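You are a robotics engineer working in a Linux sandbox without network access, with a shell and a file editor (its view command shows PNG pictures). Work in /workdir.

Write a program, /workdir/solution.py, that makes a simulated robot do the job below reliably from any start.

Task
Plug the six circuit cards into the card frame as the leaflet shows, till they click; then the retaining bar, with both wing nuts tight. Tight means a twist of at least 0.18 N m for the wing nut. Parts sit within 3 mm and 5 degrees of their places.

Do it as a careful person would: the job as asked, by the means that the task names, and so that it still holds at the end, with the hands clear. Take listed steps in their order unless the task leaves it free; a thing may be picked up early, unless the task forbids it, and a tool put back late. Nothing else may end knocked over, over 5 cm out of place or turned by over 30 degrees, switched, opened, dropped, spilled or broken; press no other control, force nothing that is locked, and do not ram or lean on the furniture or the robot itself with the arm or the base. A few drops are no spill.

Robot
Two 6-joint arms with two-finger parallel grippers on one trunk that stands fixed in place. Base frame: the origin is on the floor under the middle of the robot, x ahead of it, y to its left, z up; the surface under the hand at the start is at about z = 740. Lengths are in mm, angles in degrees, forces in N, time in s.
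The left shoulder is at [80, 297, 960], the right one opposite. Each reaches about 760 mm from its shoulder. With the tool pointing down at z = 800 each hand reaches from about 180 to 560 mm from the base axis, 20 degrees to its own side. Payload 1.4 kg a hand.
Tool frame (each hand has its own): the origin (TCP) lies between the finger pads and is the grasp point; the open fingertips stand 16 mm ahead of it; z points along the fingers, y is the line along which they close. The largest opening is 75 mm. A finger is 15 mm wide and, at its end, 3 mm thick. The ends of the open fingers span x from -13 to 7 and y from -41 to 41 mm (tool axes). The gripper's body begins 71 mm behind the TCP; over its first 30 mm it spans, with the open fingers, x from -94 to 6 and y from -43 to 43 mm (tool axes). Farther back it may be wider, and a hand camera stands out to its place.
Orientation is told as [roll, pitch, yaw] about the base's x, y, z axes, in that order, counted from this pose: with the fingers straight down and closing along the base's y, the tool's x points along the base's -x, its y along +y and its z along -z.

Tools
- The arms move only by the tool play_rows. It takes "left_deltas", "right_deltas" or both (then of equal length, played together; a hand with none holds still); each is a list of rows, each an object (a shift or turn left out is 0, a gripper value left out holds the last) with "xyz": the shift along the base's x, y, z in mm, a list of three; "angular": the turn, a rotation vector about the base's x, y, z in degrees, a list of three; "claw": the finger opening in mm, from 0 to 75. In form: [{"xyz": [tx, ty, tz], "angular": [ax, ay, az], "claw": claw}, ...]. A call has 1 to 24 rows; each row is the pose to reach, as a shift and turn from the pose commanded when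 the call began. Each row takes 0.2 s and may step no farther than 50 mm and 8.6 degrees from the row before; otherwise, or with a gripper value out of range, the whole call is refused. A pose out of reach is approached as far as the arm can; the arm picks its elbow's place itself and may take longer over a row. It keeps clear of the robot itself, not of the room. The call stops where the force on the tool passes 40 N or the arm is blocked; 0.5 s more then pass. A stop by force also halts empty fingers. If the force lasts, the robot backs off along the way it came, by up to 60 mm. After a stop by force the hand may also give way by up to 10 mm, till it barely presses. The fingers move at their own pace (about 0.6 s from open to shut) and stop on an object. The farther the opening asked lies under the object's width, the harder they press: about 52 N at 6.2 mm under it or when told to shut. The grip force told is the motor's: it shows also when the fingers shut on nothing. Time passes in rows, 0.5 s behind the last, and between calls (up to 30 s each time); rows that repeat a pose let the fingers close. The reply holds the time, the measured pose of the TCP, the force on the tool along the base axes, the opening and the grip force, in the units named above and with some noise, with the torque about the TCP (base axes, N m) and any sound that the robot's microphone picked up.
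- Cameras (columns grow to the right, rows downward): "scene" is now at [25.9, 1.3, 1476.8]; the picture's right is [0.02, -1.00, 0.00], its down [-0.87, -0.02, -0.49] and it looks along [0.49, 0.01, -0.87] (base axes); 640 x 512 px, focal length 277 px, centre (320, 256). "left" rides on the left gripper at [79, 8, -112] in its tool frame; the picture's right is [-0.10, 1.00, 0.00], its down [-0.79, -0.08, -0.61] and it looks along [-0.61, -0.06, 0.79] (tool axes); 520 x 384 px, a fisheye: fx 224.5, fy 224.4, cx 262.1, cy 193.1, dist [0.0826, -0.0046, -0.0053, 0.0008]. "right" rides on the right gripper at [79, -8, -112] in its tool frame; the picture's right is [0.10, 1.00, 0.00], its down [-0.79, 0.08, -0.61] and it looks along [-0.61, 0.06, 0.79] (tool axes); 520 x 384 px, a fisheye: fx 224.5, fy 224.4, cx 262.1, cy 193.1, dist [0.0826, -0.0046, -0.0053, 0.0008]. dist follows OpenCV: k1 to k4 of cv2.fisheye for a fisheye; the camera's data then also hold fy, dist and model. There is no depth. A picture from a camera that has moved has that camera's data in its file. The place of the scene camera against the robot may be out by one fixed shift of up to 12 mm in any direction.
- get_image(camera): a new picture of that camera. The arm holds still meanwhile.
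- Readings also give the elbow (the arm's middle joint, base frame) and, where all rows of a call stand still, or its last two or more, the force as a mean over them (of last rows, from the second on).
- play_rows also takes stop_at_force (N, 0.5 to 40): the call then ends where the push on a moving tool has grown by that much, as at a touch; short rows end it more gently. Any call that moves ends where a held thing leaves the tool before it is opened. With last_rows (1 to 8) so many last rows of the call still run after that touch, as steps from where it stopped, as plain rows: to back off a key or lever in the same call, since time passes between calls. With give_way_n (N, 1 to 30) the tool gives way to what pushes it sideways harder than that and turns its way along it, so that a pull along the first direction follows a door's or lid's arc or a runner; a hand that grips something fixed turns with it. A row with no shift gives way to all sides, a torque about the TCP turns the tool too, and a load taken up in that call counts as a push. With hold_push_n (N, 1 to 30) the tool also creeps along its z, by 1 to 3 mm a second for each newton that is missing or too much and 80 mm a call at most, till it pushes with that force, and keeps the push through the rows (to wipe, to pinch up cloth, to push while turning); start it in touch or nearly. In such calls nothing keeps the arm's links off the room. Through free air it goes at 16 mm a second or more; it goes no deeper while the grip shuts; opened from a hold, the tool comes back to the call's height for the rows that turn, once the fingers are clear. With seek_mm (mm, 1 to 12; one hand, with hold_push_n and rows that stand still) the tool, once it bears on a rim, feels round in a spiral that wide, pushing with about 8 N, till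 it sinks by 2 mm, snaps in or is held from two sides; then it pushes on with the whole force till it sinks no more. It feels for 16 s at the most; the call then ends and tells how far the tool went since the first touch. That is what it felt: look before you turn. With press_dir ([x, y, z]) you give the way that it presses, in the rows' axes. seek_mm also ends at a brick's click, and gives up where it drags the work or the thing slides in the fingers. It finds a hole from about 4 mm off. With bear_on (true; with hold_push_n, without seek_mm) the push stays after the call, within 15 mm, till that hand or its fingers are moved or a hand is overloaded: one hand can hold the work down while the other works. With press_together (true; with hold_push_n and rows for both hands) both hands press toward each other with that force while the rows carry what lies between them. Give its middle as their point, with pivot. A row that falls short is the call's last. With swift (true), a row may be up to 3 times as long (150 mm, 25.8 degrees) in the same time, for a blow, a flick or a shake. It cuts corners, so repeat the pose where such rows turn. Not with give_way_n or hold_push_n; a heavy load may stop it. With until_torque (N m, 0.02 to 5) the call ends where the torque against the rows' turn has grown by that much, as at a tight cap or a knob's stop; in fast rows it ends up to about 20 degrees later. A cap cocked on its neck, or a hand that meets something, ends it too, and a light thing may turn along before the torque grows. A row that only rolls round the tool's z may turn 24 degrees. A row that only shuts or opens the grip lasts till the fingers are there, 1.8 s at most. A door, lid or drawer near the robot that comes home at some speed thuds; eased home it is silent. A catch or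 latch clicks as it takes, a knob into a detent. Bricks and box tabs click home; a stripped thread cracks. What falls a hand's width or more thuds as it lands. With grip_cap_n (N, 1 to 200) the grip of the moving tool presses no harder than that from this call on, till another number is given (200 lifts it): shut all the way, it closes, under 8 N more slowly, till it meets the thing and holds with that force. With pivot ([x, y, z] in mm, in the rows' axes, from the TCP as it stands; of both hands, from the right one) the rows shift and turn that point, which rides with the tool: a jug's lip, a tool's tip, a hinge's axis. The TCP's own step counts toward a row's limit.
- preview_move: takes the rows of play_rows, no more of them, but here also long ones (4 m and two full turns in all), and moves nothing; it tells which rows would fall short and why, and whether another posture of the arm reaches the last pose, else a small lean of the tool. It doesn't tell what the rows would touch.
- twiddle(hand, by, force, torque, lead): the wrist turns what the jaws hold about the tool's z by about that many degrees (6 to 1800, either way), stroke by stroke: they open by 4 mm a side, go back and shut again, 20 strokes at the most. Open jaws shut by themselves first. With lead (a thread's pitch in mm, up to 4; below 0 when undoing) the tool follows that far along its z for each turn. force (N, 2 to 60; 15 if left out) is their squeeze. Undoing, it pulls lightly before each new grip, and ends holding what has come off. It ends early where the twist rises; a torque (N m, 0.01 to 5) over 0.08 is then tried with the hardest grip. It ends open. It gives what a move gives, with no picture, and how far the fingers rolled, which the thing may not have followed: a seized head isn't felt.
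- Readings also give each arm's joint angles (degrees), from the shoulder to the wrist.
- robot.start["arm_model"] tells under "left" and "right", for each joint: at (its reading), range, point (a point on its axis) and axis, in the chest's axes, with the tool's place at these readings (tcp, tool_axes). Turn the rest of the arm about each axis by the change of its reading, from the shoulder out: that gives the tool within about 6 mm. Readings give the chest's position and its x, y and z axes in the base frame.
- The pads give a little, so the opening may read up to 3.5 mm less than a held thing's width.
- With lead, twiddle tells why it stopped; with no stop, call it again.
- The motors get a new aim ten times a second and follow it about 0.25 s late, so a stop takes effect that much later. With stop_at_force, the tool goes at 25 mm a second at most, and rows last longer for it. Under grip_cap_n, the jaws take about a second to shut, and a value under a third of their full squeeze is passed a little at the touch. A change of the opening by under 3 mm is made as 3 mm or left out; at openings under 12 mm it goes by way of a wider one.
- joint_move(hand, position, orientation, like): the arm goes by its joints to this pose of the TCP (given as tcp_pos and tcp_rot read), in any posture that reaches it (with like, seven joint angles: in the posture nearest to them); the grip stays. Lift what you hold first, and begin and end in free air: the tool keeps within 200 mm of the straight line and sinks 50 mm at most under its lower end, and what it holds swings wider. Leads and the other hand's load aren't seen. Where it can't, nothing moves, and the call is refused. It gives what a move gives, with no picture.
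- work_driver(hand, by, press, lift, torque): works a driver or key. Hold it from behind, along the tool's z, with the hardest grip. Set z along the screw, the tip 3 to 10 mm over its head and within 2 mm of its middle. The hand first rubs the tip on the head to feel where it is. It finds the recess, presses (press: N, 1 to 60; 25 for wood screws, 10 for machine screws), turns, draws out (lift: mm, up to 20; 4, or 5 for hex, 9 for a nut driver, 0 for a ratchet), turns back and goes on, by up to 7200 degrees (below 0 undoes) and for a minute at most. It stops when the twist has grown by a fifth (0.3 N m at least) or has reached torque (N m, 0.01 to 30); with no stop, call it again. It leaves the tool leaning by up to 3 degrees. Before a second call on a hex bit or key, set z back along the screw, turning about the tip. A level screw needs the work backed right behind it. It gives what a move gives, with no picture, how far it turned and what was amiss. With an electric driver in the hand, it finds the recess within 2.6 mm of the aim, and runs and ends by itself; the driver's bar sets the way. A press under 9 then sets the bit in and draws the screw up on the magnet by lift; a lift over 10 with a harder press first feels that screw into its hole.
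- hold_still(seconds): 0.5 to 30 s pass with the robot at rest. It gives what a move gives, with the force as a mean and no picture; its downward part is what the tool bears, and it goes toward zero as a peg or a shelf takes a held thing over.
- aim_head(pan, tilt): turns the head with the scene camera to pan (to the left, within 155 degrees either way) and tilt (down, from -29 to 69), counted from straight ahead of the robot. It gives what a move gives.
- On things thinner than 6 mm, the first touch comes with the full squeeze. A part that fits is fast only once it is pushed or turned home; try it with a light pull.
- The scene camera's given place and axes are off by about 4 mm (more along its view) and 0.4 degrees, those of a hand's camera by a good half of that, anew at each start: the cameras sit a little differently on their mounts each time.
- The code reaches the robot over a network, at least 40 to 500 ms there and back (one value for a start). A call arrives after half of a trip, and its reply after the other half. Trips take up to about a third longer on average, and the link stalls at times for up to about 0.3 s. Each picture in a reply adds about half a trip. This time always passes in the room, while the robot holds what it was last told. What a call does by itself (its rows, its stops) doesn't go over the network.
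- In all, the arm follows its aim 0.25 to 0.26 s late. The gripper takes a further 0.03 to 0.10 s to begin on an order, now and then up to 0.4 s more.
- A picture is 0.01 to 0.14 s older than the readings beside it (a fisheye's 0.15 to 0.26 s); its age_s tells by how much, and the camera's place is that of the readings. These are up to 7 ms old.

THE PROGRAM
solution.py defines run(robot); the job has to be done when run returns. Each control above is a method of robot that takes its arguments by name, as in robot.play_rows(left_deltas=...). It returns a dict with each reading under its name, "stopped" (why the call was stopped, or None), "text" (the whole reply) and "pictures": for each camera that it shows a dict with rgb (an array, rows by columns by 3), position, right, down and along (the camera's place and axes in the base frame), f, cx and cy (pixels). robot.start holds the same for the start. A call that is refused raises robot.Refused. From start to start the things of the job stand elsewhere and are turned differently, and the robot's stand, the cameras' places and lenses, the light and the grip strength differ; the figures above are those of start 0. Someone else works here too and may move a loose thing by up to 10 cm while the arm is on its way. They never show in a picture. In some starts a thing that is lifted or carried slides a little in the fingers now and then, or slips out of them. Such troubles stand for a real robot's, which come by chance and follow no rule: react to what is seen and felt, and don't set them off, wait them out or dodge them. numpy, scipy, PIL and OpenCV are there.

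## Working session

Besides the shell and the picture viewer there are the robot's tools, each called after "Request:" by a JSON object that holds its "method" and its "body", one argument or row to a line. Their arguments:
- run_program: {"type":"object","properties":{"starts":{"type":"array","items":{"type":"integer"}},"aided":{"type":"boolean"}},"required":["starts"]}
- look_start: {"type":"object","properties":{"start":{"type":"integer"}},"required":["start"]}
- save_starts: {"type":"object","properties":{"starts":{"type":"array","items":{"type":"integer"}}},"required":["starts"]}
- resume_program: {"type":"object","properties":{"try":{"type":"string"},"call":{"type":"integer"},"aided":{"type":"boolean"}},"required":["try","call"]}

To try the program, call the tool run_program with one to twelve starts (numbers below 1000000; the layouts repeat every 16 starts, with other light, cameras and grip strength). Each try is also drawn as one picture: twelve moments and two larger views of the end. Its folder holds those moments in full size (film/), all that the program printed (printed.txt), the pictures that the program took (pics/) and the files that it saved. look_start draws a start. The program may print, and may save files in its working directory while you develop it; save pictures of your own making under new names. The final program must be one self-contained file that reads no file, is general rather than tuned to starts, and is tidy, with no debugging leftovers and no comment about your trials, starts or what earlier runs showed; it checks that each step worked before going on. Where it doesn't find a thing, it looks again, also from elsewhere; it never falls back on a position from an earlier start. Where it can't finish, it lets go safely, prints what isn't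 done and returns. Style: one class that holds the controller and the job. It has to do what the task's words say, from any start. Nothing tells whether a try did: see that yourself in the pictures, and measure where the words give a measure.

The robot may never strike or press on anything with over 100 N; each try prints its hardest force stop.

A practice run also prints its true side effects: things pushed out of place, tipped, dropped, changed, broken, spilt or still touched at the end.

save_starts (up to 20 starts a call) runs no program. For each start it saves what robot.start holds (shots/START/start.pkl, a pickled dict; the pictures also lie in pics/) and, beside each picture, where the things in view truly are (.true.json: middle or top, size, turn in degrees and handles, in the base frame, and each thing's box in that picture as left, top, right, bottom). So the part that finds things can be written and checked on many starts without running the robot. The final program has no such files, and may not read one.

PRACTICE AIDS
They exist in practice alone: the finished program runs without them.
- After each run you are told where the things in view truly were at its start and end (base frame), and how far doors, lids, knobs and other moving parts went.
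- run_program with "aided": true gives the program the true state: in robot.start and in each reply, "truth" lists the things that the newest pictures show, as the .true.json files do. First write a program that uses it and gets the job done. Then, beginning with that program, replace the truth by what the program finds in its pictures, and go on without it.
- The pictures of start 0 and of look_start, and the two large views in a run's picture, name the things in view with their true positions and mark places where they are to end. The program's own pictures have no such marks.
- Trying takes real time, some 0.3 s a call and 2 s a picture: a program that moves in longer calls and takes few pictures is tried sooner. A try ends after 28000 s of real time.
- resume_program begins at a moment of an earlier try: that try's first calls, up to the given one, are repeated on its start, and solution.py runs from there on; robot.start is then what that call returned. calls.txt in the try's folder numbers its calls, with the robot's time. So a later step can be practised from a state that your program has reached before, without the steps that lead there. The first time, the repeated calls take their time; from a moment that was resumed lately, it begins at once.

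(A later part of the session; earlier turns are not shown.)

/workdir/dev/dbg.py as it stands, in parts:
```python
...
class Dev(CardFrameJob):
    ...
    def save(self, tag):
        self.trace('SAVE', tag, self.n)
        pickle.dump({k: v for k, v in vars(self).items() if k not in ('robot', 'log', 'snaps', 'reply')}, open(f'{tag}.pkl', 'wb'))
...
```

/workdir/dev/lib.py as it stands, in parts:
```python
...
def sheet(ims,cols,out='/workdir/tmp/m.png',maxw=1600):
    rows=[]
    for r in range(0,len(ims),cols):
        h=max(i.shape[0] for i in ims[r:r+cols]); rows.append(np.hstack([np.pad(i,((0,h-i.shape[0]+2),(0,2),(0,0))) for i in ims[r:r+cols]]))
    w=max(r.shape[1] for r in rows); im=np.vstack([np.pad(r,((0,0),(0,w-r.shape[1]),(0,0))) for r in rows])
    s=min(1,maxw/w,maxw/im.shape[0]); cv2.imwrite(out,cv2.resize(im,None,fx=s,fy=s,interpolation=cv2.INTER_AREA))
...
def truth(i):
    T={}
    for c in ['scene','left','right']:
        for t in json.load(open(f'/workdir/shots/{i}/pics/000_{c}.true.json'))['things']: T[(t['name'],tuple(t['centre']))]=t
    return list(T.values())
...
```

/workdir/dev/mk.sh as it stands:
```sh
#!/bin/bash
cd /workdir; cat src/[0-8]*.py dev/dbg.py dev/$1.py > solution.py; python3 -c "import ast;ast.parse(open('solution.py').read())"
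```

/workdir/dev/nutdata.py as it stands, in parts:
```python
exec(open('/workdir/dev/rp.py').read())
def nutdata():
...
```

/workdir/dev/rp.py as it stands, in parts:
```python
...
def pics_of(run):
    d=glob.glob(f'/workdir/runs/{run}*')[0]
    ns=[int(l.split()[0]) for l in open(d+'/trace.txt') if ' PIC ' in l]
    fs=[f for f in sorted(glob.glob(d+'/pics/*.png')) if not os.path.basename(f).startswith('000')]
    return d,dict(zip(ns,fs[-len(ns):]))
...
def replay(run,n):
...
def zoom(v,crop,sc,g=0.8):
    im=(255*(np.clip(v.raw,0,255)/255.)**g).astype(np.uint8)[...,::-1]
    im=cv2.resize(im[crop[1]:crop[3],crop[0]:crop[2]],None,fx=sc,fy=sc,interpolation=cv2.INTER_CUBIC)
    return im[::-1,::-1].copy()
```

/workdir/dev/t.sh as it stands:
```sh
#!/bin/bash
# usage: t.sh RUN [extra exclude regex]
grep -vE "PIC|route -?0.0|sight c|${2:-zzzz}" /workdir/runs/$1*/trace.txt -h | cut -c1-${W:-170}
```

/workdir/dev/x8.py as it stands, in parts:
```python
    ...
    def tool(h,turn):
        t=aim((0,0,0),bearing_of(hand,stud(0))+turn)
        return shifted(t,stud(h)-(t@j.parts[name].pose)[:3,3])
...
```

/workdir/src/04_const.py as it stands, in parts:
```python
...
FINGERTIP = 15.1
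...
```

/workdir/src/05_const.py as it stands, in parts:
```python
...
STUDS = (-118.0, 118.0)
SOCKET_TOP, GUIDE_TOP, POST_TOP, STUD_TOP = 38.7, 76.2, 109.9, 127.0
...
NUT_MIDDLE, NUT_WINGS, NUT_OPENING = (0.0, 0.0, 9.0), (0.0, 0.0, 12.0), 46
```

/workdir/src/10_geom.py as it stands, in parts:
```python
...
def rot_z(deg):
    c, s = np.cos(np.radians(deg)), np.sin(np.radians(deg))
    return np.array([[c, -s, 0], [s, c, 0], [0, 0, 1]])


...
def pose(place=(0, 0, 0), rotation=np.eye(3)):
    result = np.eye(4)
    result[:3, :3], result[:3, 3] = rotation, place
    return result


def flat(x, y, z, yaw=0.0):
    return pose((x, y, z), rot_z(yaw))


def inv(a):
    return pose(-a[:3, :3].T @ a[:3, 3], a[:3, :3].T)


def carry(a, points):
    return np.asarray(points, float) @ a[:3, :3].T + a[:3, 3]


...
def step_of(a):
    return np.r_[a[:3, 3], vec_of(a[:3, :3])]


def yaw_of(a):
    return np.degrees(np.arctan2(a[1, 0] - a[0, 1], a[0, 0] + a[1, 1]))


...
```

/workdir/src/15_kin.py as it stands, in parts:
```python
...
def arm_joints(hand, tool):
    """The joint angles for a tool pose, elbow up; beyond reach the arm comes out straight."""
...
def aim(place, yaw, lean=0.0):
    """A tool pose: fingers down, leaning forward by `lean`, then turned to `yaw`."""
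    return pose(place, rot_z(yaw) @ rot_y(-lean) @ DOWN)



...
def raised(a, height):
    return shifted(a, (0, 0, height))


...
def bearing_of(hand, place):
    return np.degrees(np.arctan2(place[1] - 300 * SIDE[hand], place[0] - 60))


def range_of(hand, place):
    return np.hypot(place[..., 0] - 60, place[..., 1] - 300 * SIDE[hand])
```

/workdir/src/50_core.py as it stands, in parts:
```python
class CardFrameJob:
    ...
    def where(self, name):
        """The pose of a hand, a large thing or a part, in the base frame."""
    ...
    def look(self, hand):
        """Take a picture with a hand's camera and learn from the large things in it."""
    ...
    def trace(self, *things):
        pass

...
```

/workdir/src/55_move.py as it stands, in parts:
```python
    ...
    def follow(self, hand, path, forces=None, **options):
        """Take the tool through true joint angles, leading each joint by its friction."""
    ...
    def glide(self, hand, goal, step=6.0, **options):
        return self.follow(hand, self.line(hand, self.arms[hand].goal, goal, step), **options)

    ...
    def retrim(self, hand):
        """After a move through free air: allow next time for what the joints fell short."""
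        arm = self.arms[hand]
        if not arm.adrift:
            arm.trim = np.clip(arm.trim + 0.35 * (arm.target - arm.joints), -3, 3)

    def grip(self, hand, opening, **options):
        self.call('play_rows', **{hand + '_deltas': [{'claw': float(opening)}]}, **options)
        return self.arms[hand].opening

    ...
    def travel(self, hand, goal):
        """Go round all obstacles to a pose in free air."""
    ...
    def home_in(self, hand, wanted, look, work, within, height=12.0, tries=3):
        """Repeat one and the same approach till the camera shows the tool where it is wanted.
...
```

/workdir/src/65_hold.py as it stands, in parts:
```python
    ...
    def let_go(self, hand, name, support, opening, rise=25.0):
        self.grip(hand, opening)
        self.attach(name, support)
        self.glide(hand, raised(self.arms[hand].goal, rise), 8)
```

```bash
cd /workdir; W=170 dev/t.sh 020_start28 "places|grips"; tail -3 runs/020_start28/calls.txt
```

```text
95 183s sight frame q0.00 n0 [0. 0. 0. 0. 0. 0.] 0.00
95 183s TRUTH [276.0, -387.0, 759.0] -148.00 0
95 183s TRUTH [361.0, -353.0, 759.0] 169.00 0
95 183s refit nut 1 q0.66 n175 [-0.07 -0.22 0.02 0.11 -0.28 -1.99]
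96 187s miss [[ 2.12 -0.72 0.14]] [ 0.14 -0.12 0.2 0.25 0.25 -0.07]
97 190s miss [[-0.08 0.13 -0.08]] [-0.01 -0.08 0.1 -0.18 0. -0.28]
98 190s sight frame q0.00 n0 [0. 0. 0. 0. 0. 0.] 0.00
98 190s TRUTH [276.0, -387.0, 759.0] -148.00 0
98 190s TRUTH [361.0, -353.0, 759.0] 169.00 0
98 190s refit nut 1 q0.44 n175 [ 0.14 -0.14 -0.03 0.3 -0.01 -1.52]
98 190s miss [[-0.55 0.64 -0.37]] [-0.01 -0.08 0.1 -0.18 0. -0.28]
98 190s at [ 0.5 -0.66 0.37 0.24 -0.13 -1.32]
99 191s width 30.80
101 193s sight frame q0.00 n0 [0. 0. 0. 0. 0. 0.] 0.00
101 193s TRUTH [276.0, -387.0, 759.0] -148.00 0
101 193s TRUTH [359.0, -353.0, 786.0] 169.00 0
101 193s refit nut 1 q0.55 n160 [ 0.03 -0.5 -0.22 0.11 0.43 0.59]
101 193s refit nut 1 q0.55 n160 [ 0.06 -1.01 -1.19 0.58 0.57 0.87]
101 193s in hand [-0.54 0.18 0.23 0.43 0.11 -0.59]
104 203s sight frame q0.77 n808 [-1.01 7.26 2.56 1.11 0.68 -0.08] 14.11
104 203s TRUTH [276.0, -387.0, 759.0] -148.00 0
104 203s TRUTH [250.0, -42.0, 890.0] 57.00 1
104 203s refit nut 1 q0.62 n160 [-0.14 -0.04 -0.04 0.03 -0.01 0.07]
105 206s miss [[ 0.09 -1.05 1.11]] [ 0. 0.44 -0.27 0.04 -0.17 0.14]
106 209s miss [[ 1.47 -0.79 1.11]] [ 0.22 0.14 0.11 -0.14 -0.13 0.26]
107 212s miss [[ 1.02 -0.25 -0.2 ]] [ 0.22 0.04 -0.05 0.16 0.06 0.24]
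109 214s sight frame q0.78 n777 [-1.18 1.01 -0.28 0.03 0.85 0.12] 6.25
109 214s TRUTH [276.0, -387.0, 759.0] -148.00 0
109 214s TRUTH [255.0, -41.0, 877.0] 57.00 1
109 214s refit nut 1 q0.60 n160 [-0.11 -0.08 -0.03 -0. -0.01 0.05]
109 214s miss [[-1.17 -0.85 -1.85]] [-0.17 0.02 -0.29 0.22 -0.03 -0.13]
110 217s miss [[0.39 0.91 0.09]] [-0.02 -0.17 0.25 -0.04 -0.01 0.06]
111 220s miss [[ 0.39 -0.22 0.54]] [ 0.03 -0.06 0.2 -0.22 -0.09 0.02]
112 220s sight frame q0.78 n778 [-0.23 -0.11 -0.6 -0.12 0.54 0.09] 2.46
112 220s TRUTH [276.0, -387.0, 759.0] -148.00 0
112 220s TRUTH [257.0, -40.0, 880.0] 57.00 1
112 220s refit nut 1 q0.59 n158 [-0. 0.02 -0.02 -0. 0.01 0.07]
112 220s refit nut 1 q0.61 n158 [ 0.04 -0.28 -0.71 0.65 -0.16 0.58]
112 220s miss [[0.2 0.02 0.55]] [ 0.03 -0.06 0.2 -0.22 -0.09 0.02]
112 220s SAVE above 112
113 223s lowered [ 0.3 -0.67 0.09 0.1 -0.01 0.04] [0.0, 1.2, 3.7]
113 223s low [-0.71 -0.17 -5.91] tilt 0.56 [0.0, 1.2, 3.7] [-0.1, 0.11, 0.0] 30.80
114 223s sight frame q0.78 n774 [-0.88 -0.19 -0.37 -0.06 0.52 0.13] 2.68
114 223s TRUTH [276.0, -387.0, 759.0] -148.00 0
114 223s TRUTH [257.0, -40.0, 870.0] 57.00 0
114 223s refit nut 1 q0.59 n158 [ 0.15 0.05 -0.03 -0. 0.03 0.02]
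114 223s refit nut 1 q0.58 n165 [ 0.37 -1.09 -2.07 0.64 0.51 0.02]
114 223s seen [-0.4 -0.03 -6.14] tilt 0.70 None None 30.80
115 226s turned [-0.16 1.27 -4.87] tilt 0.51 [-0.7, -0.6, -0.6] [-0.03, 0.09, 0.06] 30.80
116 230s turned [ 0.1 1.26 -5.11] tilt 0.41 [1.8, 1.6, -0.7] [0.08, 0.09, 0.08] 30.80
117 233s turned [ 0.15 -0.81 -7.27] tilt 1.02 [1.6, 1.2, -1.0] [0.0, -0.05, 0.07] 30.80
118 233s sight frame q0.73 n830 [-1.84 -1.42 -1.07 -0.41 0.54 -0.13] 3.63
118 233s TRUTH [276.0, -387.0, 759.0] -148.00 0
118 233s TRUTH [257.0, -40.0, 870.0] -123.00 0
118 233s refit nut 1 q0.66 n160 [-0. -0.15 0.02 0.02 -0.01 0.01]
118 233s seen [ 1.15 -0.25 -6.88] tilt 0.75 None None 30.80
119 236s pull [ 0.25 -1.65 -5.87] tilt 1.12 [-0.3, -0.3, -10.0] [0.22, -0.04, 0.05] 30.80
120 236s sight frame q0.73 n856 [-1.33 -1.67 0.66 -0.49 0.33 0.22] 8.18
120 236s TRUTH [276.0, -387.0, 759.0] -148.00 0
120 236s TRUTH [257.0, -40.0, 870.0] -124.00 0
120 236s refit nut 1 q0.65 n160 [ 0.12 -0.01 -0.03 0.07 -0.02 -0.01]
120 236s seen [ 0.97 -0.21 -6.42] tilt 0.85 None None 30.80
120 236s SAVE pulled 120
118 232.8 s get_image
119 235.6 s play_rows
120 235.7 s get_image
```

```bash
cd /workdir; cat > dev/x9.py <<'E'
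LOAD='/workdir/runs/020_start28/pulled.pkl'
def main(j):
    name='nut 1'; hand='right'; arm=j.arms[hand]
    x=min(STUDS,key=lambda x: range_of(hand,carry(j.where('frame'),(x,0,0))))
    def stud(h): return carry(j.where('frame'),(x,0,h))
    j.glide(hand,j.tool(hand),3)
    j.let_go(hand,name,'frame',NUT_OPENING,20)
    j.parts[name].at_rest=[0.3,0.3,1,0.3,0.3,8]
    j.parts[name].pose=flat(x,0,STUD_TOP-6.5,yaw_of(j.parts[name].pose))
    j.grip(hand,0)
    b=bearing_of(hand,stud(0))
    def tip(angle,h,r=12,lean=35):
        return aim(stud(h)+r*rot_z(angle)[:,0],b,lean)@pose((-3.5,0,-FINGERTIP-0.5))
    base=STUD_TOP-6.5
    j.travel(hand,tip(0,base+32))
    j.look(hand)
    a=yaw_of(j.where(name))+90
    j.home_in(hand,lambda: tip(a,base+13),lambda: j.look(hand),[(3.5,0,15)],(2,1.5))
    for turn in range(7):
        for half in range(2):
            j.follow(hand,[arm_joints(hand,tip(a-s,base+13)) for s in np.arange(1,11)*18]); a-=180
            j.trace('crank',carry(j.tool(hand)@inv(tip(a,base+13)),tip(a,base+13)[:3,3])-tip(a,base+13)[:3,3],j.reply.get('right_contact_force'))
        j.look(hand); base=max(base-0.7,POST_TOP+7)
    j.glide(hand,raised(arm.goal,25))
    j.look(hand)
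    j.save('cranked')
E
dev/mk.sh x9
```

```text
(no output)
```

Request:
{"method": "resume_program", "body": {
  "try": "020_start28",
  "call": 120,
  "aided": true
}}

```text
start 28: the program ran to its end; ended at 301 s after 34 calls; force stops 0; side effects: none; picture: runs/021_start28/film.png
truly, at the start (base frame, mm): card frame middle [365.0, -87.0, 804.0], turned -23.0 degrees; retaining bar middle [396.0, -302.0, 765.0], turned -4.0 degrees; yellow circuit card middle [412.0, 152.0, 789.0], turned -92.0 degrees; blue circuit card middle [291.0, 106.0, 789.0], turned -92.0 degrees; red circuit card middle [411.0, 107.0, 789.0], turned 88.0 degrees; white circuit card middle [294.0, 206.0, 789.0], turned -92.0 degrees; green circuit card middle [414.0, 202.0, 789.0], turned -92.0 degrees; black circuit card middle [292.0, 156.0, 789.0], turned -92.0 degrees; wing nut middle [292.0, -419.0, 750.0], turned -163.0 degrees; wing nut middle [368.0, -346.0, 756.0], turned -55.0 degrees; slotted board middle [382.0, 156.0, 753.0], turned -92.0 degrees; clamp board middle [394.0, -337.0, 751.0], turned -94.0 degrees; control unit leaflet middle [699.0, -171.0, 873.0], turned -96.0 degrees
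truly, at the end (base frame, mm): card frame middle [365.0, -87.0, 804.0], turned -23.0 degrees; retaining bar middle [366.0, -87.0, 853.0], turned -23.0 degrees; yellow circuit card middle [412.0, 152.0, 789.0], turned -92.0 degrees; blue circuit card middle [291.0, 106.0, 789.0], turned -92.0 degrees; red circuit card middle [411.0, 107.0, 789.0], turned 88.0 degrees; white circuit card middle [294.0, 206.0, 789.0], turned -92.0 degrees; green circuit card middle [414.0, 202.0, 789.0], turned -92.0 degrees; black circuit card middle [292.0, 156.0, 789.0], turned -92.0 degrees; wing nut middle [257.0, -40.0, 870.0], turned -162.0 degrees; slotted board middle [382.0, 156.0, 753.0], turned -92.0 degrees; clamp board middle [394.0, -336.0, 751.0], turned -94.0 degrees
```

```bash
cd /workdir; W=170 dev/t.sh 021_start28 "places|grips|276.0"; cat > tmp/v1.py <<'E'
exec(open('/workdir/dev/rp.py').read())
ims=[]; run='021_start28'
for n in list(pics_of(run)[1])[:8]:
    j,v=replay(run,n); ims.append(zoom(v,(200,130,330,230),3))
sheet(ims,4)
E
python3 tmp/v1.py
```

```text
126 247s sight frame q0.76 n1912 [ 1.28 2.88 2.61 0.75 0.36 -0.62] 13.34
126 247s TRUTH [257.0, -40.0, 870.0] -124.00 0
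127 250s miss [[ 0.41 -1.38 -0.76]] [ 0.27 0.01 -0.1 -0.04 0.08 -0.22]
128 250s sight frame q0.76 n2100 [-0.49 0.89 0.96 0.39 0.17 0.08] 3.34
128 250s TRUTH [257.0, -40.0, 870.0] -124.00 0
128 250s miss [[ 0.4 -1.82 -1.58]] [ 0.27 0.01 -0.1 -0.04 0.08 -0.22]
129 254s miss [[ 0.03 -2.1 -0.9 ]] [ 0.14 -0.13 0.15 -0.57 -0.12 0.02]
130 257s miss [[0.75 0.01 0.23]] [ 0.19 -0.19 0.29 -0.22 0.17 0.1 ]
131 257s sight frame q0.77 n2023 [-0.01 -0.14 -0.03 0.13 0.22 0.12] 3.19
131 257s TRUTH [257.0, -40.0, 870.0] -124.00 0
131 257s miss [[0.62 0.36 0.28]] [ 0.19 -0.19 0.29 -0.22 0.17 0.1 ]
132 260s crank [-4.53 2.15 1.39] [0.1, -0.1, -0.8]
133 262s crank [ 6.03 -12.29 -0.81] [-0.5, -5.7, 2.4]
134 262s sight frame q0.76 n2254 [-1.86 2.07 0.18 0.37 0.29 0.28] 6.09
134 262s TRUTH [257.0, -40.0, 870.0] -143.00 0
135 266s crank [-4.44 -0.63 0.15] [0.2, 2.5, 0.4]
136 268s crank [ 5.68 -14.17 -2.78] [0.4, -5.3, 1.7]
137 268s sight frame q0.76 n2291 [0.17 0.89 0.33 0.28 0.09 0.09] 1.99
137 268s TRUTH [257.0, -40.0, 870.0] -150.00 0
138 271s crank [-5.12 -2.02 1.35] [0.3, 1.6, 0.9]
139 274s crank [ 5.01 -14.18 -2.4 ] [0.4, -6.7, 2.9]
140 274s sight frame q0.76 n2287 [-0.15 -0.48 -0.14 0.13 0.1 -0. ] 1.32
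140 274s TRUTH [257.0, -40.0, 870.0] -153.00 0
141 277s crank [-4.99 -2.33 1.06] [0.5, 1.4, -0.3]
142 280s crank [ 5.1 -13.75 -1.61] [0.1, -6.7, 4.0]
143 280s sight frame q0.76 n2284 [-0.07 0.44 0.17 0.25 0.03 0.06] 1.06
143 280s TRUTH [257.0, -40.0, 870.0] -153.00 0
144 283s crank [-8.85 -3.41 -0.63] [-1.2, 1.1, 1.0]
145 286s crank [ 4.2 -15.18 -1.77] [-1.6, -7.4, 3.4]
146 286s sight frame q0.75 n2298 [-0.07 0.1 0.22 0.22 0.1 0. ] 1.27
146 286s TRUTH [257.0, -40.0, 870.0] -153.00 0
147 289s crank [-13.28 -3.78 -1.55] [-1.8, 0.5, 2.7]
148 292s crank [ 3.62 -16.11 -2.13] [-1.2, -7.8, 2.1]
149 292s sight frame q0.76 n2313 [ 0.22 0.09 0.26 0.16 0.02 -0.02] 0.60
149 292s TRUTH [257.0, -40.0, 870.0] -153.00 0
150 295s crank [-10.42 -4.66 -1.45] [-0.8, -0.2, 1.5]
151 298s crank [ 4.19 -14.99 -1.37] [-1.9, -6.7, 4.4]
152 298s sight frame q0.75 n2306 [-0.2 0.12 -0.07 0.14 0.08 0.08] 0.80
152 298s TRUTH [257.0, -40.0, 870.0] -153.00 0
154 300s sight frame q0.77 n1903 [ 0.92 -0.55 0.62 0.09 0.07 -0.09] 2.79
154 300s TRUTH [257.0, -40.0, 870.0] -162.00 0
154 300s SAVE cranked 154
```

View /workdir/tmp/m.png

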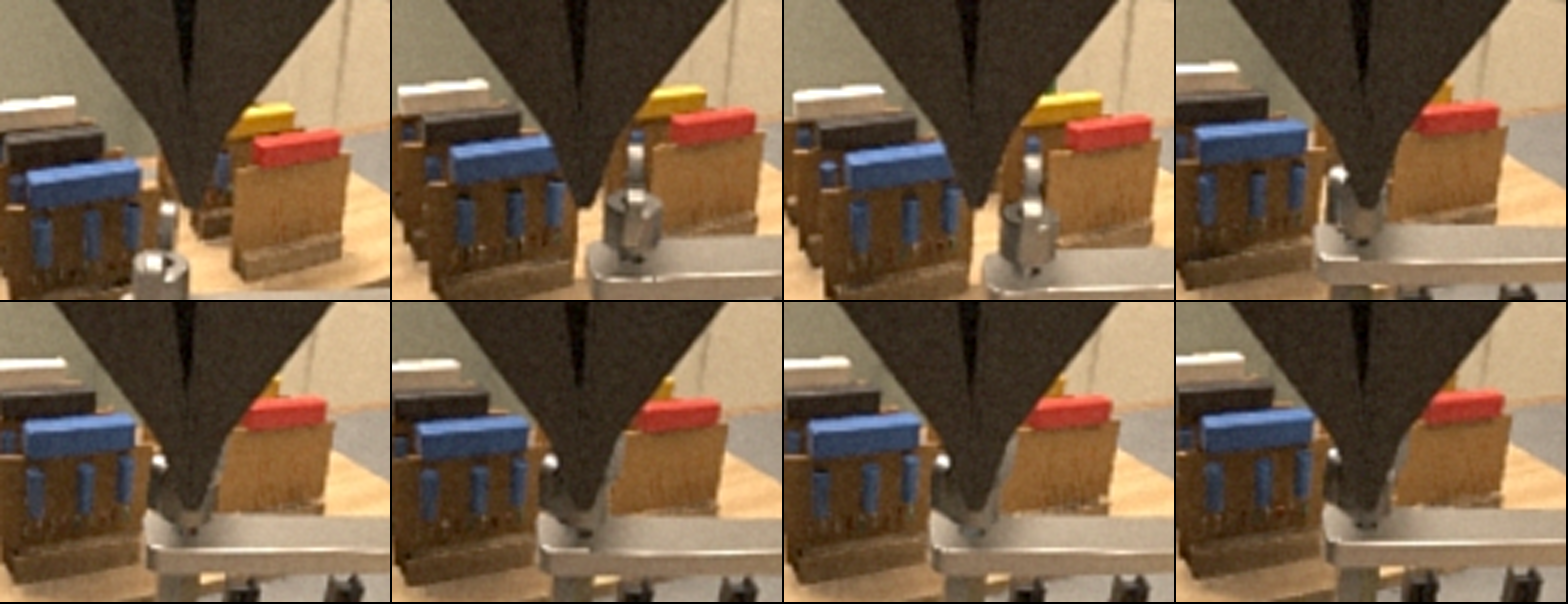

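```bash
cd /workdir; cat > tmp/r2.py <<'E'
exec(open('/workdir/dev/lib.py').read())
for i in range(16):
    f=[t for t in truth(i) if t['name']=='card frame'][0]; F=flat(*f['centre'][:2],740,f['yaw'])
    print(i,[(int(range_of('left',carry(F,(x,0,0)))),int(range_of('right',carry(F,(x,0,0))))) for x in STUDS])
E
python3 tmp/r2.py; cat > dev/x9.py <<'E'
LOAD='/workdir/runs/020_start28/pulled.pkl'
def main(j):
    name='nut 1'; hand='right'; arm=j.arms[hand]
    x=min(STUDS,key=lambda x: range_of(hand,carry(j.where('frame'),(x,0,0))))
    def stud(h): return carry(j.where('frame'),(x,0,h))
    def tool(h,turn):
        return aim(stud(h+12),bearing_of(hand,stud(0))+turn)@pose((-0.7,0,7-FINGERTIP))
    def rep(tag): j.trace(tag,step_of(inv(arm.goal)@j.tool(hand)),arm.target-arm.joints,j.reply.get('right_contact_force'),j.reply.get('right_torque'),arm.opening)
    h=STUD_TOP-6.5
    j.glide(hand,tool(h,-90),3)
    for k in range(9):
        j.grip(hand,NUT_OPENING)
        j.follow(hand,[arm_joints(hand,tool(h,t)) for t in np.linspace(-90,90,25)[1:]]); rep('back')
        j.grip(hand,0); rep('shut')
        j.follow(hand,[arm_joints(hand,tool(h,t)) for t in np.linspace(90,-90,25)[1:]],until_torque=0.2); rep('turned')
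        j.look(hand); h-=0.4
        if arm.adrift: break
    j.save('tight')
E
dev/mk.sh x9
```

```text
0 [(331, 514), (555, 481)]
1 [(546, 624), (319, 502)]
2 [(492, 623), (468, 390)]
3 [(450, 485), (683, 531)]
4 [(556, 360), (416, 523)]
5 [(217, 461), (449, 462)]
6 [(553, 524), (337, 411)]
7 [(640, 431), (462, 520)]
8 [(555, 553), (319, 500)]
9 [(531, 679), (322, 509)]
10 [(442, 535), (520, 325)]
11 [(468, 453), (679, 635)]
12 [(393, 325), (598, 446)]
13 [(346, 529), (582, 609)]
14 [(500, 350), (687, 548)]
15 [(362, 549), (557, 463)]
```

Request:
{"method": "resume_program", "body": {
  "try": "020_start28",
  "call": 120,
  "aided": true
}}

```text
start 28: the program ran to its end; ended at 381 s after 64 calls; force stops 0; side effects: cf nut1 is still touched; picture: runs/022_start28/film.png
truly, at the start (base frame, mm): card frame middle [365.0, -87.0, 804.0], turned -23.0 degrees; retaining bar middle [396.0, -302.0, 765.0], turned -4.0 degrees; yellow circuit card middle [412.0, 152.0, 789.0], turned -92.0 degrees; blue circuit card middle [291.0, 106.0, 789.0], turned -92.0 degrees; red circuit card middle [411.0, 107.0, 789.0], turned 88.0 degrees; white circuit card middle [294.0, 206.0, 789.0], turned -92.0 degrees; green circuit card middle [414.0, 202.0, 789.0], turned -92.0 degrees; black circuit card middle [292.0, 156.0, 789.0], turned -92.0 degrees; wing nut middle [292.0, -419.0, 750.0], turned -163.0 degrees; wing nut middle [368.0, -346.0, 756.0], turned -55.0 degrees; slotted board middle [382.0, 156.0, 753.0], turned -92.0 degrees; clamp board middle [394.0, -337.0, 751.0], turned -94.0 degrees; control unit leaflet middle [699.0, -171.0, 873.0], turned -96.0 degrees
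truly, at the end (base frame, mm): card frame middle [365.0, -87.0, 804.0], turned -23.0 degrees; retaining bar middle [365.0, -87.0, 853.0], turned -23.0 degrees; yellow circuit card middle [412.0, 152.0, 789.0], turned -92.0 degrees; blue circuit card middle [291.0, 106.0, 789.0], turned -92.0 degrees; red circuit card middle [411.0, 107.0, 789.0], turned 88.0 degrees; white circuit card middle [294.0, 206.0, 789.0], turned -92.0 degrees; green circuit card middle [414.0, 202.0, 789.0], turned -92.0 degrees; black circuit card middle [292.0, 156.0, 789.0], turned -92.0 degrees; wing nut middle [276.0, -387.0, 759.0], turned -148.0 degrees; wing nut middle [256.0, -40.0, 866.0], turned 54.0 degrees; slotted board middle [382.0, 156.0, 753.0], turned -92.0 degrees; clamp board middle [394.0, -336.0, 751.0], turned -94.0 degrees
```

```bash
cd /workdir; W=190 dev/t.sh 022_start28 "places|grips|276.0|shut"
```

```text
124 245s back [-1.72 0.63 -0.13 0.12 -0.19 -0.04] [-0.24 0.23 -0.19 0.14 0.18 -0.2 ] [0.5, -0.1, -0.1] [0.03, -0.01, -0.03] 45.60
127 254s turned [-3.55 1.13 1.52 -0.19 -0.97 0.16] [ 0.12 -0.1 -0.05 0.51 -0.93 -0.04] [1.0, 0.8, 0.1] [-0.01, -0.02, 0.07] 30.80
128 254s sight frame q0.72 n913 [-0.57 1.79 -0.45 0.08 0.17 0.05] 4.75
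128 254s TRUTH [257.0, -40.0, 870.0] 56.00 0
131 261s back [-2.2 0.39 0.7 -0.13 -0.1 -0.02] [-0.35 -0.14 0.04 0.01 0.11 -0.33] [0.7, 2.2, -0.3] [-0.01, 0.03, -0.04] 45.60
134 270s turned [-4.98 0.23 2.79 0.16 -1.26 -0.35] [ 0.21 -0.38 0.04 0.4 -1.27 0.56] [1.3, 1.1, -1.0] [0.12, -0.14, 0.03] 30.80
135 270s sight frame q0.74 n901 [-0.15 0.25 -0.23 -0.13 0.04 0.04] 0.49
135 270s TRUTH [257.0, -40.0, 869.0] -124.00 0
138 278s back [-1.24 0.82 0. -0.08 -0.18 -0.1 ] [-0.15 0.11 -0.08 -0.05 0.17 -0.05] [0.3, 0.1, -0.3] [-0.02, -0.01, -0.03] 45.60
141 287s turned [-4.36 -0.09 2.38 0.28 -1.11 -0.11] [ 0.19 -0.36 0.09 0.18 -1.14 0.3 ] [2.2, 0.6, -0.3] [0.08, -0.15, 0.05] 30.80
142 287s sight frame q0.74 n889 [-0.31 -0.35 -0.31 -0.21 0.11 -0. ] 0.40
142 287s TRUTH [257.0, -40.0, 869.0] 56.00 0
145 294s back [-1.63 -0.26 0.12 -0.03 -0.24 -0.09] [-0.16 -0.08 0.14 -0.03 0.22 -0.07] [0.6, 1.0, -0.7] [-0.02, 0.0, -0.05] 45.60
148 302s turned [-4.72 -0.04 2.15 0.04 -0.97 0.1 ] [ 0.34 -0.15 -0.14 0.43 -0.97 0.24] [2.4, 1.2, 0.5] [-0.02, 0.01, 0.03] 30.80
149 302s sight frame q0.73 n879 [ 0.05 -0.08 0.08 -0.13 0.13 0.06] 0.63
149 302s TRUTH [257.0, -40.0, 868.0] -125.00 0
152 310s back [-1.81 0.96 -0.46 0.06 -0.21 -0.1 ] [-0.25 0.28 -0.18 0.02 0.19 -0.15] [0.8, 1.7, -0.1] [-0.05, -0.01, 0.01] 45.60
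155 318s turned [-5.24 -0.12 2.14 0.07 -1.17 0.1 ] [ 0.33 -0.14 -0.12 0.39 -1.17 0.23] [1.9, 1.6, -0.9] [-0.05, -0.08, 0.04] 30.80
156 318s sight frame q0.74 n890 [ 0.23 -0.6 -0.21 -0.13 0.07 -0.12] 0.48
156 318s TRUTH [256.0, -40.0, 868.0] 55.00 0
159 326s back [-2.24 -0.21 -0.47 -0.12 -0.11 -0.12] [-0.33 -0.13 0.32 -0.26 0.12 -0.21] [0.4, 1.9, -0.1] [-0.01, 0.01, 0.0] 45.60
162 334s turned [-4.92 0.32 1.77 -0.06 -1.1 0.08] [ 0.31 -0.09 -0.1 0.44 -1.08 0.23] [2.2, 1.1, -0.3] [-0.06, -0.04, 0.0] 30.80
163 334s sight frame q0.74 n883 [-0.26 0.64 -0.13 -0.1 0.07 0.18] 1.14
163 334s TRUTH [256.0, -40.0, 868.0] -125.00 0
166 342s back [-2.15 -0.12 -0.42 -0.16 -0.19 -0.11] [-0.28 -0.13 0.33 -0.29 0.2 -0.17] [0.6, 1.2, -0.2] [-0.04, 0.0, -0.01] 45.60
169 350s turned [-4.82 -0.09 2.15 0.19 -1.11 0.2 ] [ 0.28 -0.23 -0.02 0.26 -1.12 0.08] [2.3, 0.5, -0.3] [0.08, -0.07, 0.04] 30.80
170 350s sight frame q0.73 n877 [-0.27 -0.2 -0. -0.28 0.02 0.08] 0.85
170 350s TRUTH [256.0, -40.0, 867.0] 54.00 0
173 358s back [-2.57 0.44 -0.25 -0.02 -0.21 -0.09] [-0.37 0.07 0.03 -0.06 0.2 -0.27] [1.0, 0.7, 0.3] [-0.01, -0.01, -0.05] 45.60
176 366s turned [-5. 0.2 2.15 0.06 -1.38 0.06] [ 0.17 -0.16 -0.06 0.39 -1.38 0.11] [1.6, 0.0, 0.3] [-0.01, -0.06, 0.06] 30.80
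177 366s sight frame q0.73 n886 [-0.33 0.32 -0.03 -0.06 -0. 0.02] 0.37
177 366s TRUTH [256.0, -40.0, 867.0] -126.00 0
180 374s back [-3.12 -0.16 -0.56 -0.12 -0.16 0.31] [-0.46 -0.2 0.43 -0.3 0.15 -0.77] [0.8, 2.3, 0.4] [-0.02, 0.0, -0.04] 45.60
183 381s turned [-5.38 0.02 1.85 0.02 -1.73 0.18] [ 0.06 0.01 -0.13 0.38 -1.71 -0.11] [3.5, 1.0, -0.8] [0.05, -0.14, 0.06] 30.80
184 381s sight frame q0.74 n905 [-0.84 0.2 0.05 -0.15 0.05 0.11] 1.09
184 381s TRUTH [256.0, -40.0, 866.0] 54.00 0
184 381s SAVE tight 184
```

```bash
cd /workdir; cat > dev/x9.py <<'E'
LOAD='/workdir/runs/022_start28/tight.pkl'
def main(j):
    name='nut 1'; hand='right'; arm=j.arms[hand]
    x=min(STUDS,key=lambda x: range_of(hand,carry(j.where('frame'),(x,0,0))))
    def stud(h): return carry(j.where('frame'),(x,0,h))
    def tool(h,turn):
        return aim(stud(h+12),bearing_of(hand,stud(0))+turn)@pose((3,0,7-FINGERTIP))
    def rep(*tag): j.trace(*tag,step_of(inv(arm.goal)@j.tool(hand))[[0,1,5]],arm.target-arm.joints,j.reply.get('right_torque'),arm.opening)
    h=STUD_TOP-10
    j.grip(hand,NUT_OPENING)
    j.follow(hand,[arm_joints(hand,tool(h,t)) for t in np.linspace(-90,90,25)[1:]]); rep('back')
    j.look(hand)
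    j.grip(hand,0); rep('shut')
    for t in range(84,-91,-6):
        j.follow(hand,[arm_joints(hand,tool(h,t))]); rep('turned',t)
        if t%18==0: j.look(hand)
        if arm.adrift: break
    j.look(hand)
E
dev/mk.sh x9
```

```text
(no output)
```

Request:
{"method": "resume_program", "body": {
  "try": "022_start28",
  "call": 184,
  "aided": true
}}

```text
start 28: the program ran to its end; ended at 423 s after 46 calls; force stops 0; side effects: cf nut1 is still touched; picture: runs/023_start28/film.png
truly, at the start (base frame, mm): card frame middle [365.0, -87.0, 804.0], turned -23.0 degrees; retaining bar middle [396.0, -302.0, 765.0], turned -4.0 degrees; yellow circuit card middle [412.0, 152.0, 789.0], turned -92.0 degrees; blue circuit card middle [291.0, 106.0, 789.0], turned -92.0 degrees; red circuit card middle [411.0, 107.0, 789.0], turned 88.0 degrees; white circuit card middle [294.0, 206.0, 789.0], turned -92.0 degrees; green circuit card middle [414.0, 202.0, 789.0], turned -92.0 degrees; black circuit card middle [292.0, 156.0, 789.0], turned -92.0 degrees; wing nut middle [292.0, -419.0, 750.0], turned -163.0 degrees; wing nut middle [368.0, -346.0, 756.0], turned -55.0 degrees; slotted board middle [382.0, 156.0, 753.0], turned -92.0 degrees; clamp board middle [394.0, -337.0, 751.0], turned -94.0 degrees; control unit leaflet middle [699.0, -171.0, 873.0], turned -96.0 degrees
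truly, at the end (base frame, mm): card frame middle [365.0, -87.0, 804.0], turned -23.0 degrees; retaining bar middle [365.0, -87.0, 853.0], turned -23.0 degrees; yellow circuit card middle [412.0, 152.0, 789.0], turned -92.0 degrees; blue circuit card middle [291.0, 106.0, 789.0], turned -92.0 degrees; red circuit card middle [411.0, 107.0, 789.0], turned 88.0 degrees; white circuit card middle [294.0, 206.0, 789.0], turned -92.0 degrees; green circuit card middle [414.0, 202.0, 789.0], turned -92.0 degrees; black circuit card middle [292.0, 156.0, 789.0], turned -92.0 degrees; wing nut middle [276.0, -387.0, 759.0], turned -148.0 degrees; wing nut middle [256.0, -40.0, 866.0], turned -126.0 degrees; slotted board middle [382.0, 156.0, 753.0], turned -92.0 degrees; clamp board middle [394.0, -336.0, 751.0], turned -94.0 degrees
```

```bash
cd /workdir; W=150 dev/t.sh 023_start28 "places|grips|276.0|shut|sight"; cat runs/023_start28/printed.txt
```

```text
187 388s back [-2.74 -0.42 0.15] [-0.4 0.03 0.22 -0.06 0.13 -0.55] [-0.03, 0.02, -0.03] 45.60
188 388s TRUTH [256.0, -40.0, 866.0] 54.00 0
190 391s turned 84 [-4.3 0.92 -0.64] [-0.64 0.02 -0.26 0.31 0.34 -0.01] [-0.18, 0.01, 0.04] 30.80
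191 392s turned 78 [-4.49 1.4 -0.7 ] [-0.57 0.04 -0.25 0.29 0.59 0.12] [-0.21, 0.17, 0.06] 30.80
192 393s turned 72 [-4.56 1.17 -0.52] [-0.44 0.09 -0.24 0.44 0.81 0.08] [-0.08, 0.07, 0.04] 30.80
193 393s TRUTH [256.0, -40.0, 866.0] 36.00 0
194 394s turned 66 [-5.51 0.2 -0.39] [-0.48 -0.11 0.1 0.5 0.8 -0.09] [0.06, -0.08, 0.02] 30.80
195 396s turned 60 [-5.4 0.29 -0.72] [-0.42 0.12 -0.18 0.84 0.86 0.3 ] [-0.23, 0.16, 0.07] 30.80
196 396s turned 54 [-5.43 0.33 -0.47] [-0.32 0.05 -0.07 0.83 0.92 0.15] [-0.13, 0.14, 0.02] 30.80
197 396s TRUTH [256.0, -40.0, 866.0] 18.00 0
198 398s turned 48 [-5.44 0.18 -0.31] [-0.35 -0.32 0.3 0.61 0.68 -0.05] [0.03, -0.13, 0.01] 30.80
199 399s turned 42 [-5.56 0.18 -0.45] [-0.26 -0.25 0.2 0.8 0.79 0.18] [0.08, 0.1, 0.05] 30.80
200 400s turned 36 [-5.7 0.24 -0.28] [-0.18 -0.2 0.15 0.97 0.82 0.09] [-0.08, 0.14, 0.05] 30.80
201 400s TRUTH [256.0, -40.0, 866.0] 0.00 0
202 401s turned 30 [-5.53 0.14 -0.3 ] [-0.19 -0.43 0.46 0.7 0.6 0.1 ] [0.1, -0.27, 0.03] 30.80
203 402s turned 24 [-5.43 0.32 -0.33] [-0.11 -0.04 -0.03 1.25 0.66 0.21] [0.12, 0.15, 0.05] 30.80
204 403s turned 18 [-5.6 0.51 -0.27] [-0.15 -0.26 0.19 1.08 0.49 0.12] [-0.1, -0.04, 0.03] 30.80
205 403s TRUTH [256.0, -40.0, 866.0] -18.00 0
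206 404s turned 12 [-5.62 0.39 -0.39] [-0.1 -0.16 0.08 1.27 0.41 0.29] [0.12, 0.14, 0.09] 30.80
207 405s turned 6 [-5.65 0.53 -0.15] [-0.05 -0.37 0.33 1.04 0.33 0.11] [-0.02, -0.11, 0.06] 30.80
208 406s turned 0 [-5.64 0.56 -0.03] [-0.01 -0.38 0.28 1.12 0.21 0.02] [0.08, -0.02, 0.03] 30.80
209 406s TRUTH [256.0, -40.0, 866.0] -36.00 0
210 408s turned -6 [-5.9 0.64 -0.32] [-0.01 -0.48 0.48 0.97 0.1 0.31] [0.07, 0.0, 0.08] 30.80
211 409s turned -12 [-5.46 0.66 -0.23] [ 0.01 -0.47 0.54 0.79 -0.02 0.24] [0.06, -0.14, 0.06] 30.80
212 410s turned -18 [-5.42 0.97 -0.14] [ 0.04 -0.43 0.5 0.82 -0.04 0.18] [0.12, 0.02, 0.03] 30.80
213 410s TRUTH [256.0, -40.0, 866.0] -54.00 0
214 411s turned -24 [-5.45 0.77 -0.22] [ 0. 0.09 -0.2 1.59 -0.35 0.23] [0.12, -0.01, 0.02] 30.80
215 412s turned -30 [-5.78 0.66 0.17] [ 0.1 -0.04 -0.05 1.43 -0.5 -0.07] [0.14, -0.02, 0.02] 30.80
216 413s turned -36 [-5.66 1.04 -0.22] [ 0.03 -0.23 0.17 1.21 -0.6 0.25] [0.19, 0.09, 0.01] 30.80
217 413s TRUTH [256.0, -40.0, 866.0] -72.00 0
218 414s turned -42 [-5.43 0.08 0.09] [ 0.21 -0.08 -0.11 1.26 -0.68 0.13] [0.25, 0.05, 0.06] 30.80
219 415s turned -48 [-5.9 0.23 -0.08] [ 0.21 -0.1 -0.06 1.26 -0.86 0.3 ] [0.1, -0.09, 0.03] 30.80
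220 416s turned -54 [-5.52 0.64 -0.34] [ 0.16 -0.14 -0.03 1.2 -0.87 0.51] [0.25, 0.01, 0.06] 30.80
221 416s TRUTH [256.0, -40.0, 866.0] -90.00 0
222 418s turned -60 [-5.42 0.88 0.19] [ 0.21 -0.1 -0.05 1.06 -0.93 0.03] [0.11, 0.05, 0.03] 30.80
223 419s turned -66 [-5.57 0.63 0.04] [ 0.28 -0.15 -0.01 0.92 -0.98 0.25] [-0.05, -0.11, 0.08] 30.80
224 420s turned -72 [-5.13 0.87 -0.03] [ 0.18 -0.11 -0.04 0.87 -1.11 0.22] [0.05, -0.05, 0.03] 30.80
225 420s TRUTH [256.0, -40.0, 866.0] -108.00 0
226 421s turned -78 [-5.61 0.49 0.49] [ 0.27 0.04 -0.21 0.79 -1.28 -0.21] [-0.21, 0.12, 0.02] 30.80
227 422s turned -84 [-5.17 0.64 0.2 ] [ 0.17 0.02 -0.17 0.68 -1.36 -0.02] [-0.17, 0.13, 0.06] 30.80
228 423s turned -90 [-5.16 0.84 0.01] [ 0.16 -0.06 -0.05 0.51 -1.42 0.15] [0.1, -0.09, 0.06] 30.80
229 423s TRUTH [256.0, -40.0, 866.0] -126.00 0
230 423s TRUTH [256.0, -40.0, 866.0] -126.00 0
```

```bash
cd /workdir; cat > dev/x9.py <<'E'
LOAD='/workdir/runs/022_start28/tight.pkl'
def main(j):
    name='nut 1'; hand='right'; arm=j.arms[hand]
    x=min(STUDS,key=lambda x: range_of(hand,carry(j.where('frame'),(x,0,0))))
    def stud(h): return carry(j.where('frame'),(x,0,h))
    def tool(h,turn):
        return aim(stud(h+12),bearing_of(hand,stud(0))+turn)@pose((1,0,7-FINGERTIP))
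    def rep(*tag): j.trace(*tag,step_of(inv(arm.goal)@j.tool(hand))[[0,1,5]],arm.target-arm.joints,j.reply.get('right_torque'),arm.opening)
    h=STUD_TOP-10
    for k in range(3):
        j.grip(hand,NUT_OPENING)
        j.follow(hand,[arm_joints(hand,tool(h,t)) for t in np.linspace(-90,90,25)[1:]]); rep('back'); j.retrim(hand)
        j.look(hand); rep('seen')
        j.grip(hand,0); rep('shut')
        if k==0:
            j.follow(hand,[arm_joints(hand,tool(h,t)) for t in np.linspace(90,-90,25)[1:]]); rep('turned'); continue
        for t in range(84,-91,-6):
            j.follow(hand,[arm_joints(hand,tool(h,t))]); rep('turned',t)
            if t%18==0: j.look(hand)
            if arm.adrift: return
E
dev/mk.sh x9
```

```text
(no output)
```

Request:
{"method": "resume_program", "body": {
  "try": "022_start28",
  "call": 184,
  "aided": true
}}

```text
start 28: the program ran to its end; ended at 464 s after 78 calls; force stops 0; side effects: none; picture: runs/024_start28/film.png
truly, at the start (base frame, mm): card frame middle [365.0, -87.0, 804.0], turned -23.0 degrees; retaining bar middle [396.0, -302.0, 765.0], turned -4.0 degrees; yellow circuit card middle [412.0, 152.0, 789.0], turned -92.0 degrees; blue circuit card middle [291.0, 106.0, 789.0], turned -92.0 degrees; red circuit card middle [411.0, 107.0, 789.0], turned 88.0 degrees; white circuit card middle [294.0, 206.0, 789.0], turned -92.0 degrees; green circuit card middle [414.0, 202.0, 789.0], turned -92.0 degrees; black circuit card middle [292.0, 156.0, 789.0], turned -92.0 degrees; wing nut middle [292.0, -419.0, 750.0], turned -163.0 degrees; wing nut middle [368.0, -346.0, 756.0], turned -55.0 degrees; slotted board middle [382.0, 156.0, 753.0], turned -92.0 degrees; clamp board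 middle [394.0, -337.0, 751.0], turned -94.0 degrees; control unit leaflet middle [699.0, -171.0, 873.0], turned -96.0 degrees
truly, at the end (base frame, mm): card frame middle [364.0, -87.0, 804.0], turned -23.0 degrees; retaining bar middle [364.0, -87.0, 853.0], turned -23.0 degrees; yellow circuit card middle [412.0, 152.0, 789.0], turned -92.0 degrees; blue circuit card middle [291.0, 106.0, 789.0], turned -92.0 degrees; red circuit card middle [411.0, 107.0, 789.0], turned 88.0 degrees; white circuit card middle [294.0, 206.0, 789.0], turned -92.0 degrees; green circuit card middle [414.0, 202.0, 789.0], turned -92.0 degrees; black circuit card middle [292.0, 156.0, 789.0], turned -92.0 degrees; wing nut middle [255.0, -40.0, 866.0], turned 7.0 degrees; slotted board middle [382.0, 156.0, 753.0], turned -92.0 degrees; clamp board middle [394.0, -336.0, 751.0], turned -94.0 degrees; control unit leaflet middle [699.0, -171.0, 873.0], turned -96.0 degrees
```

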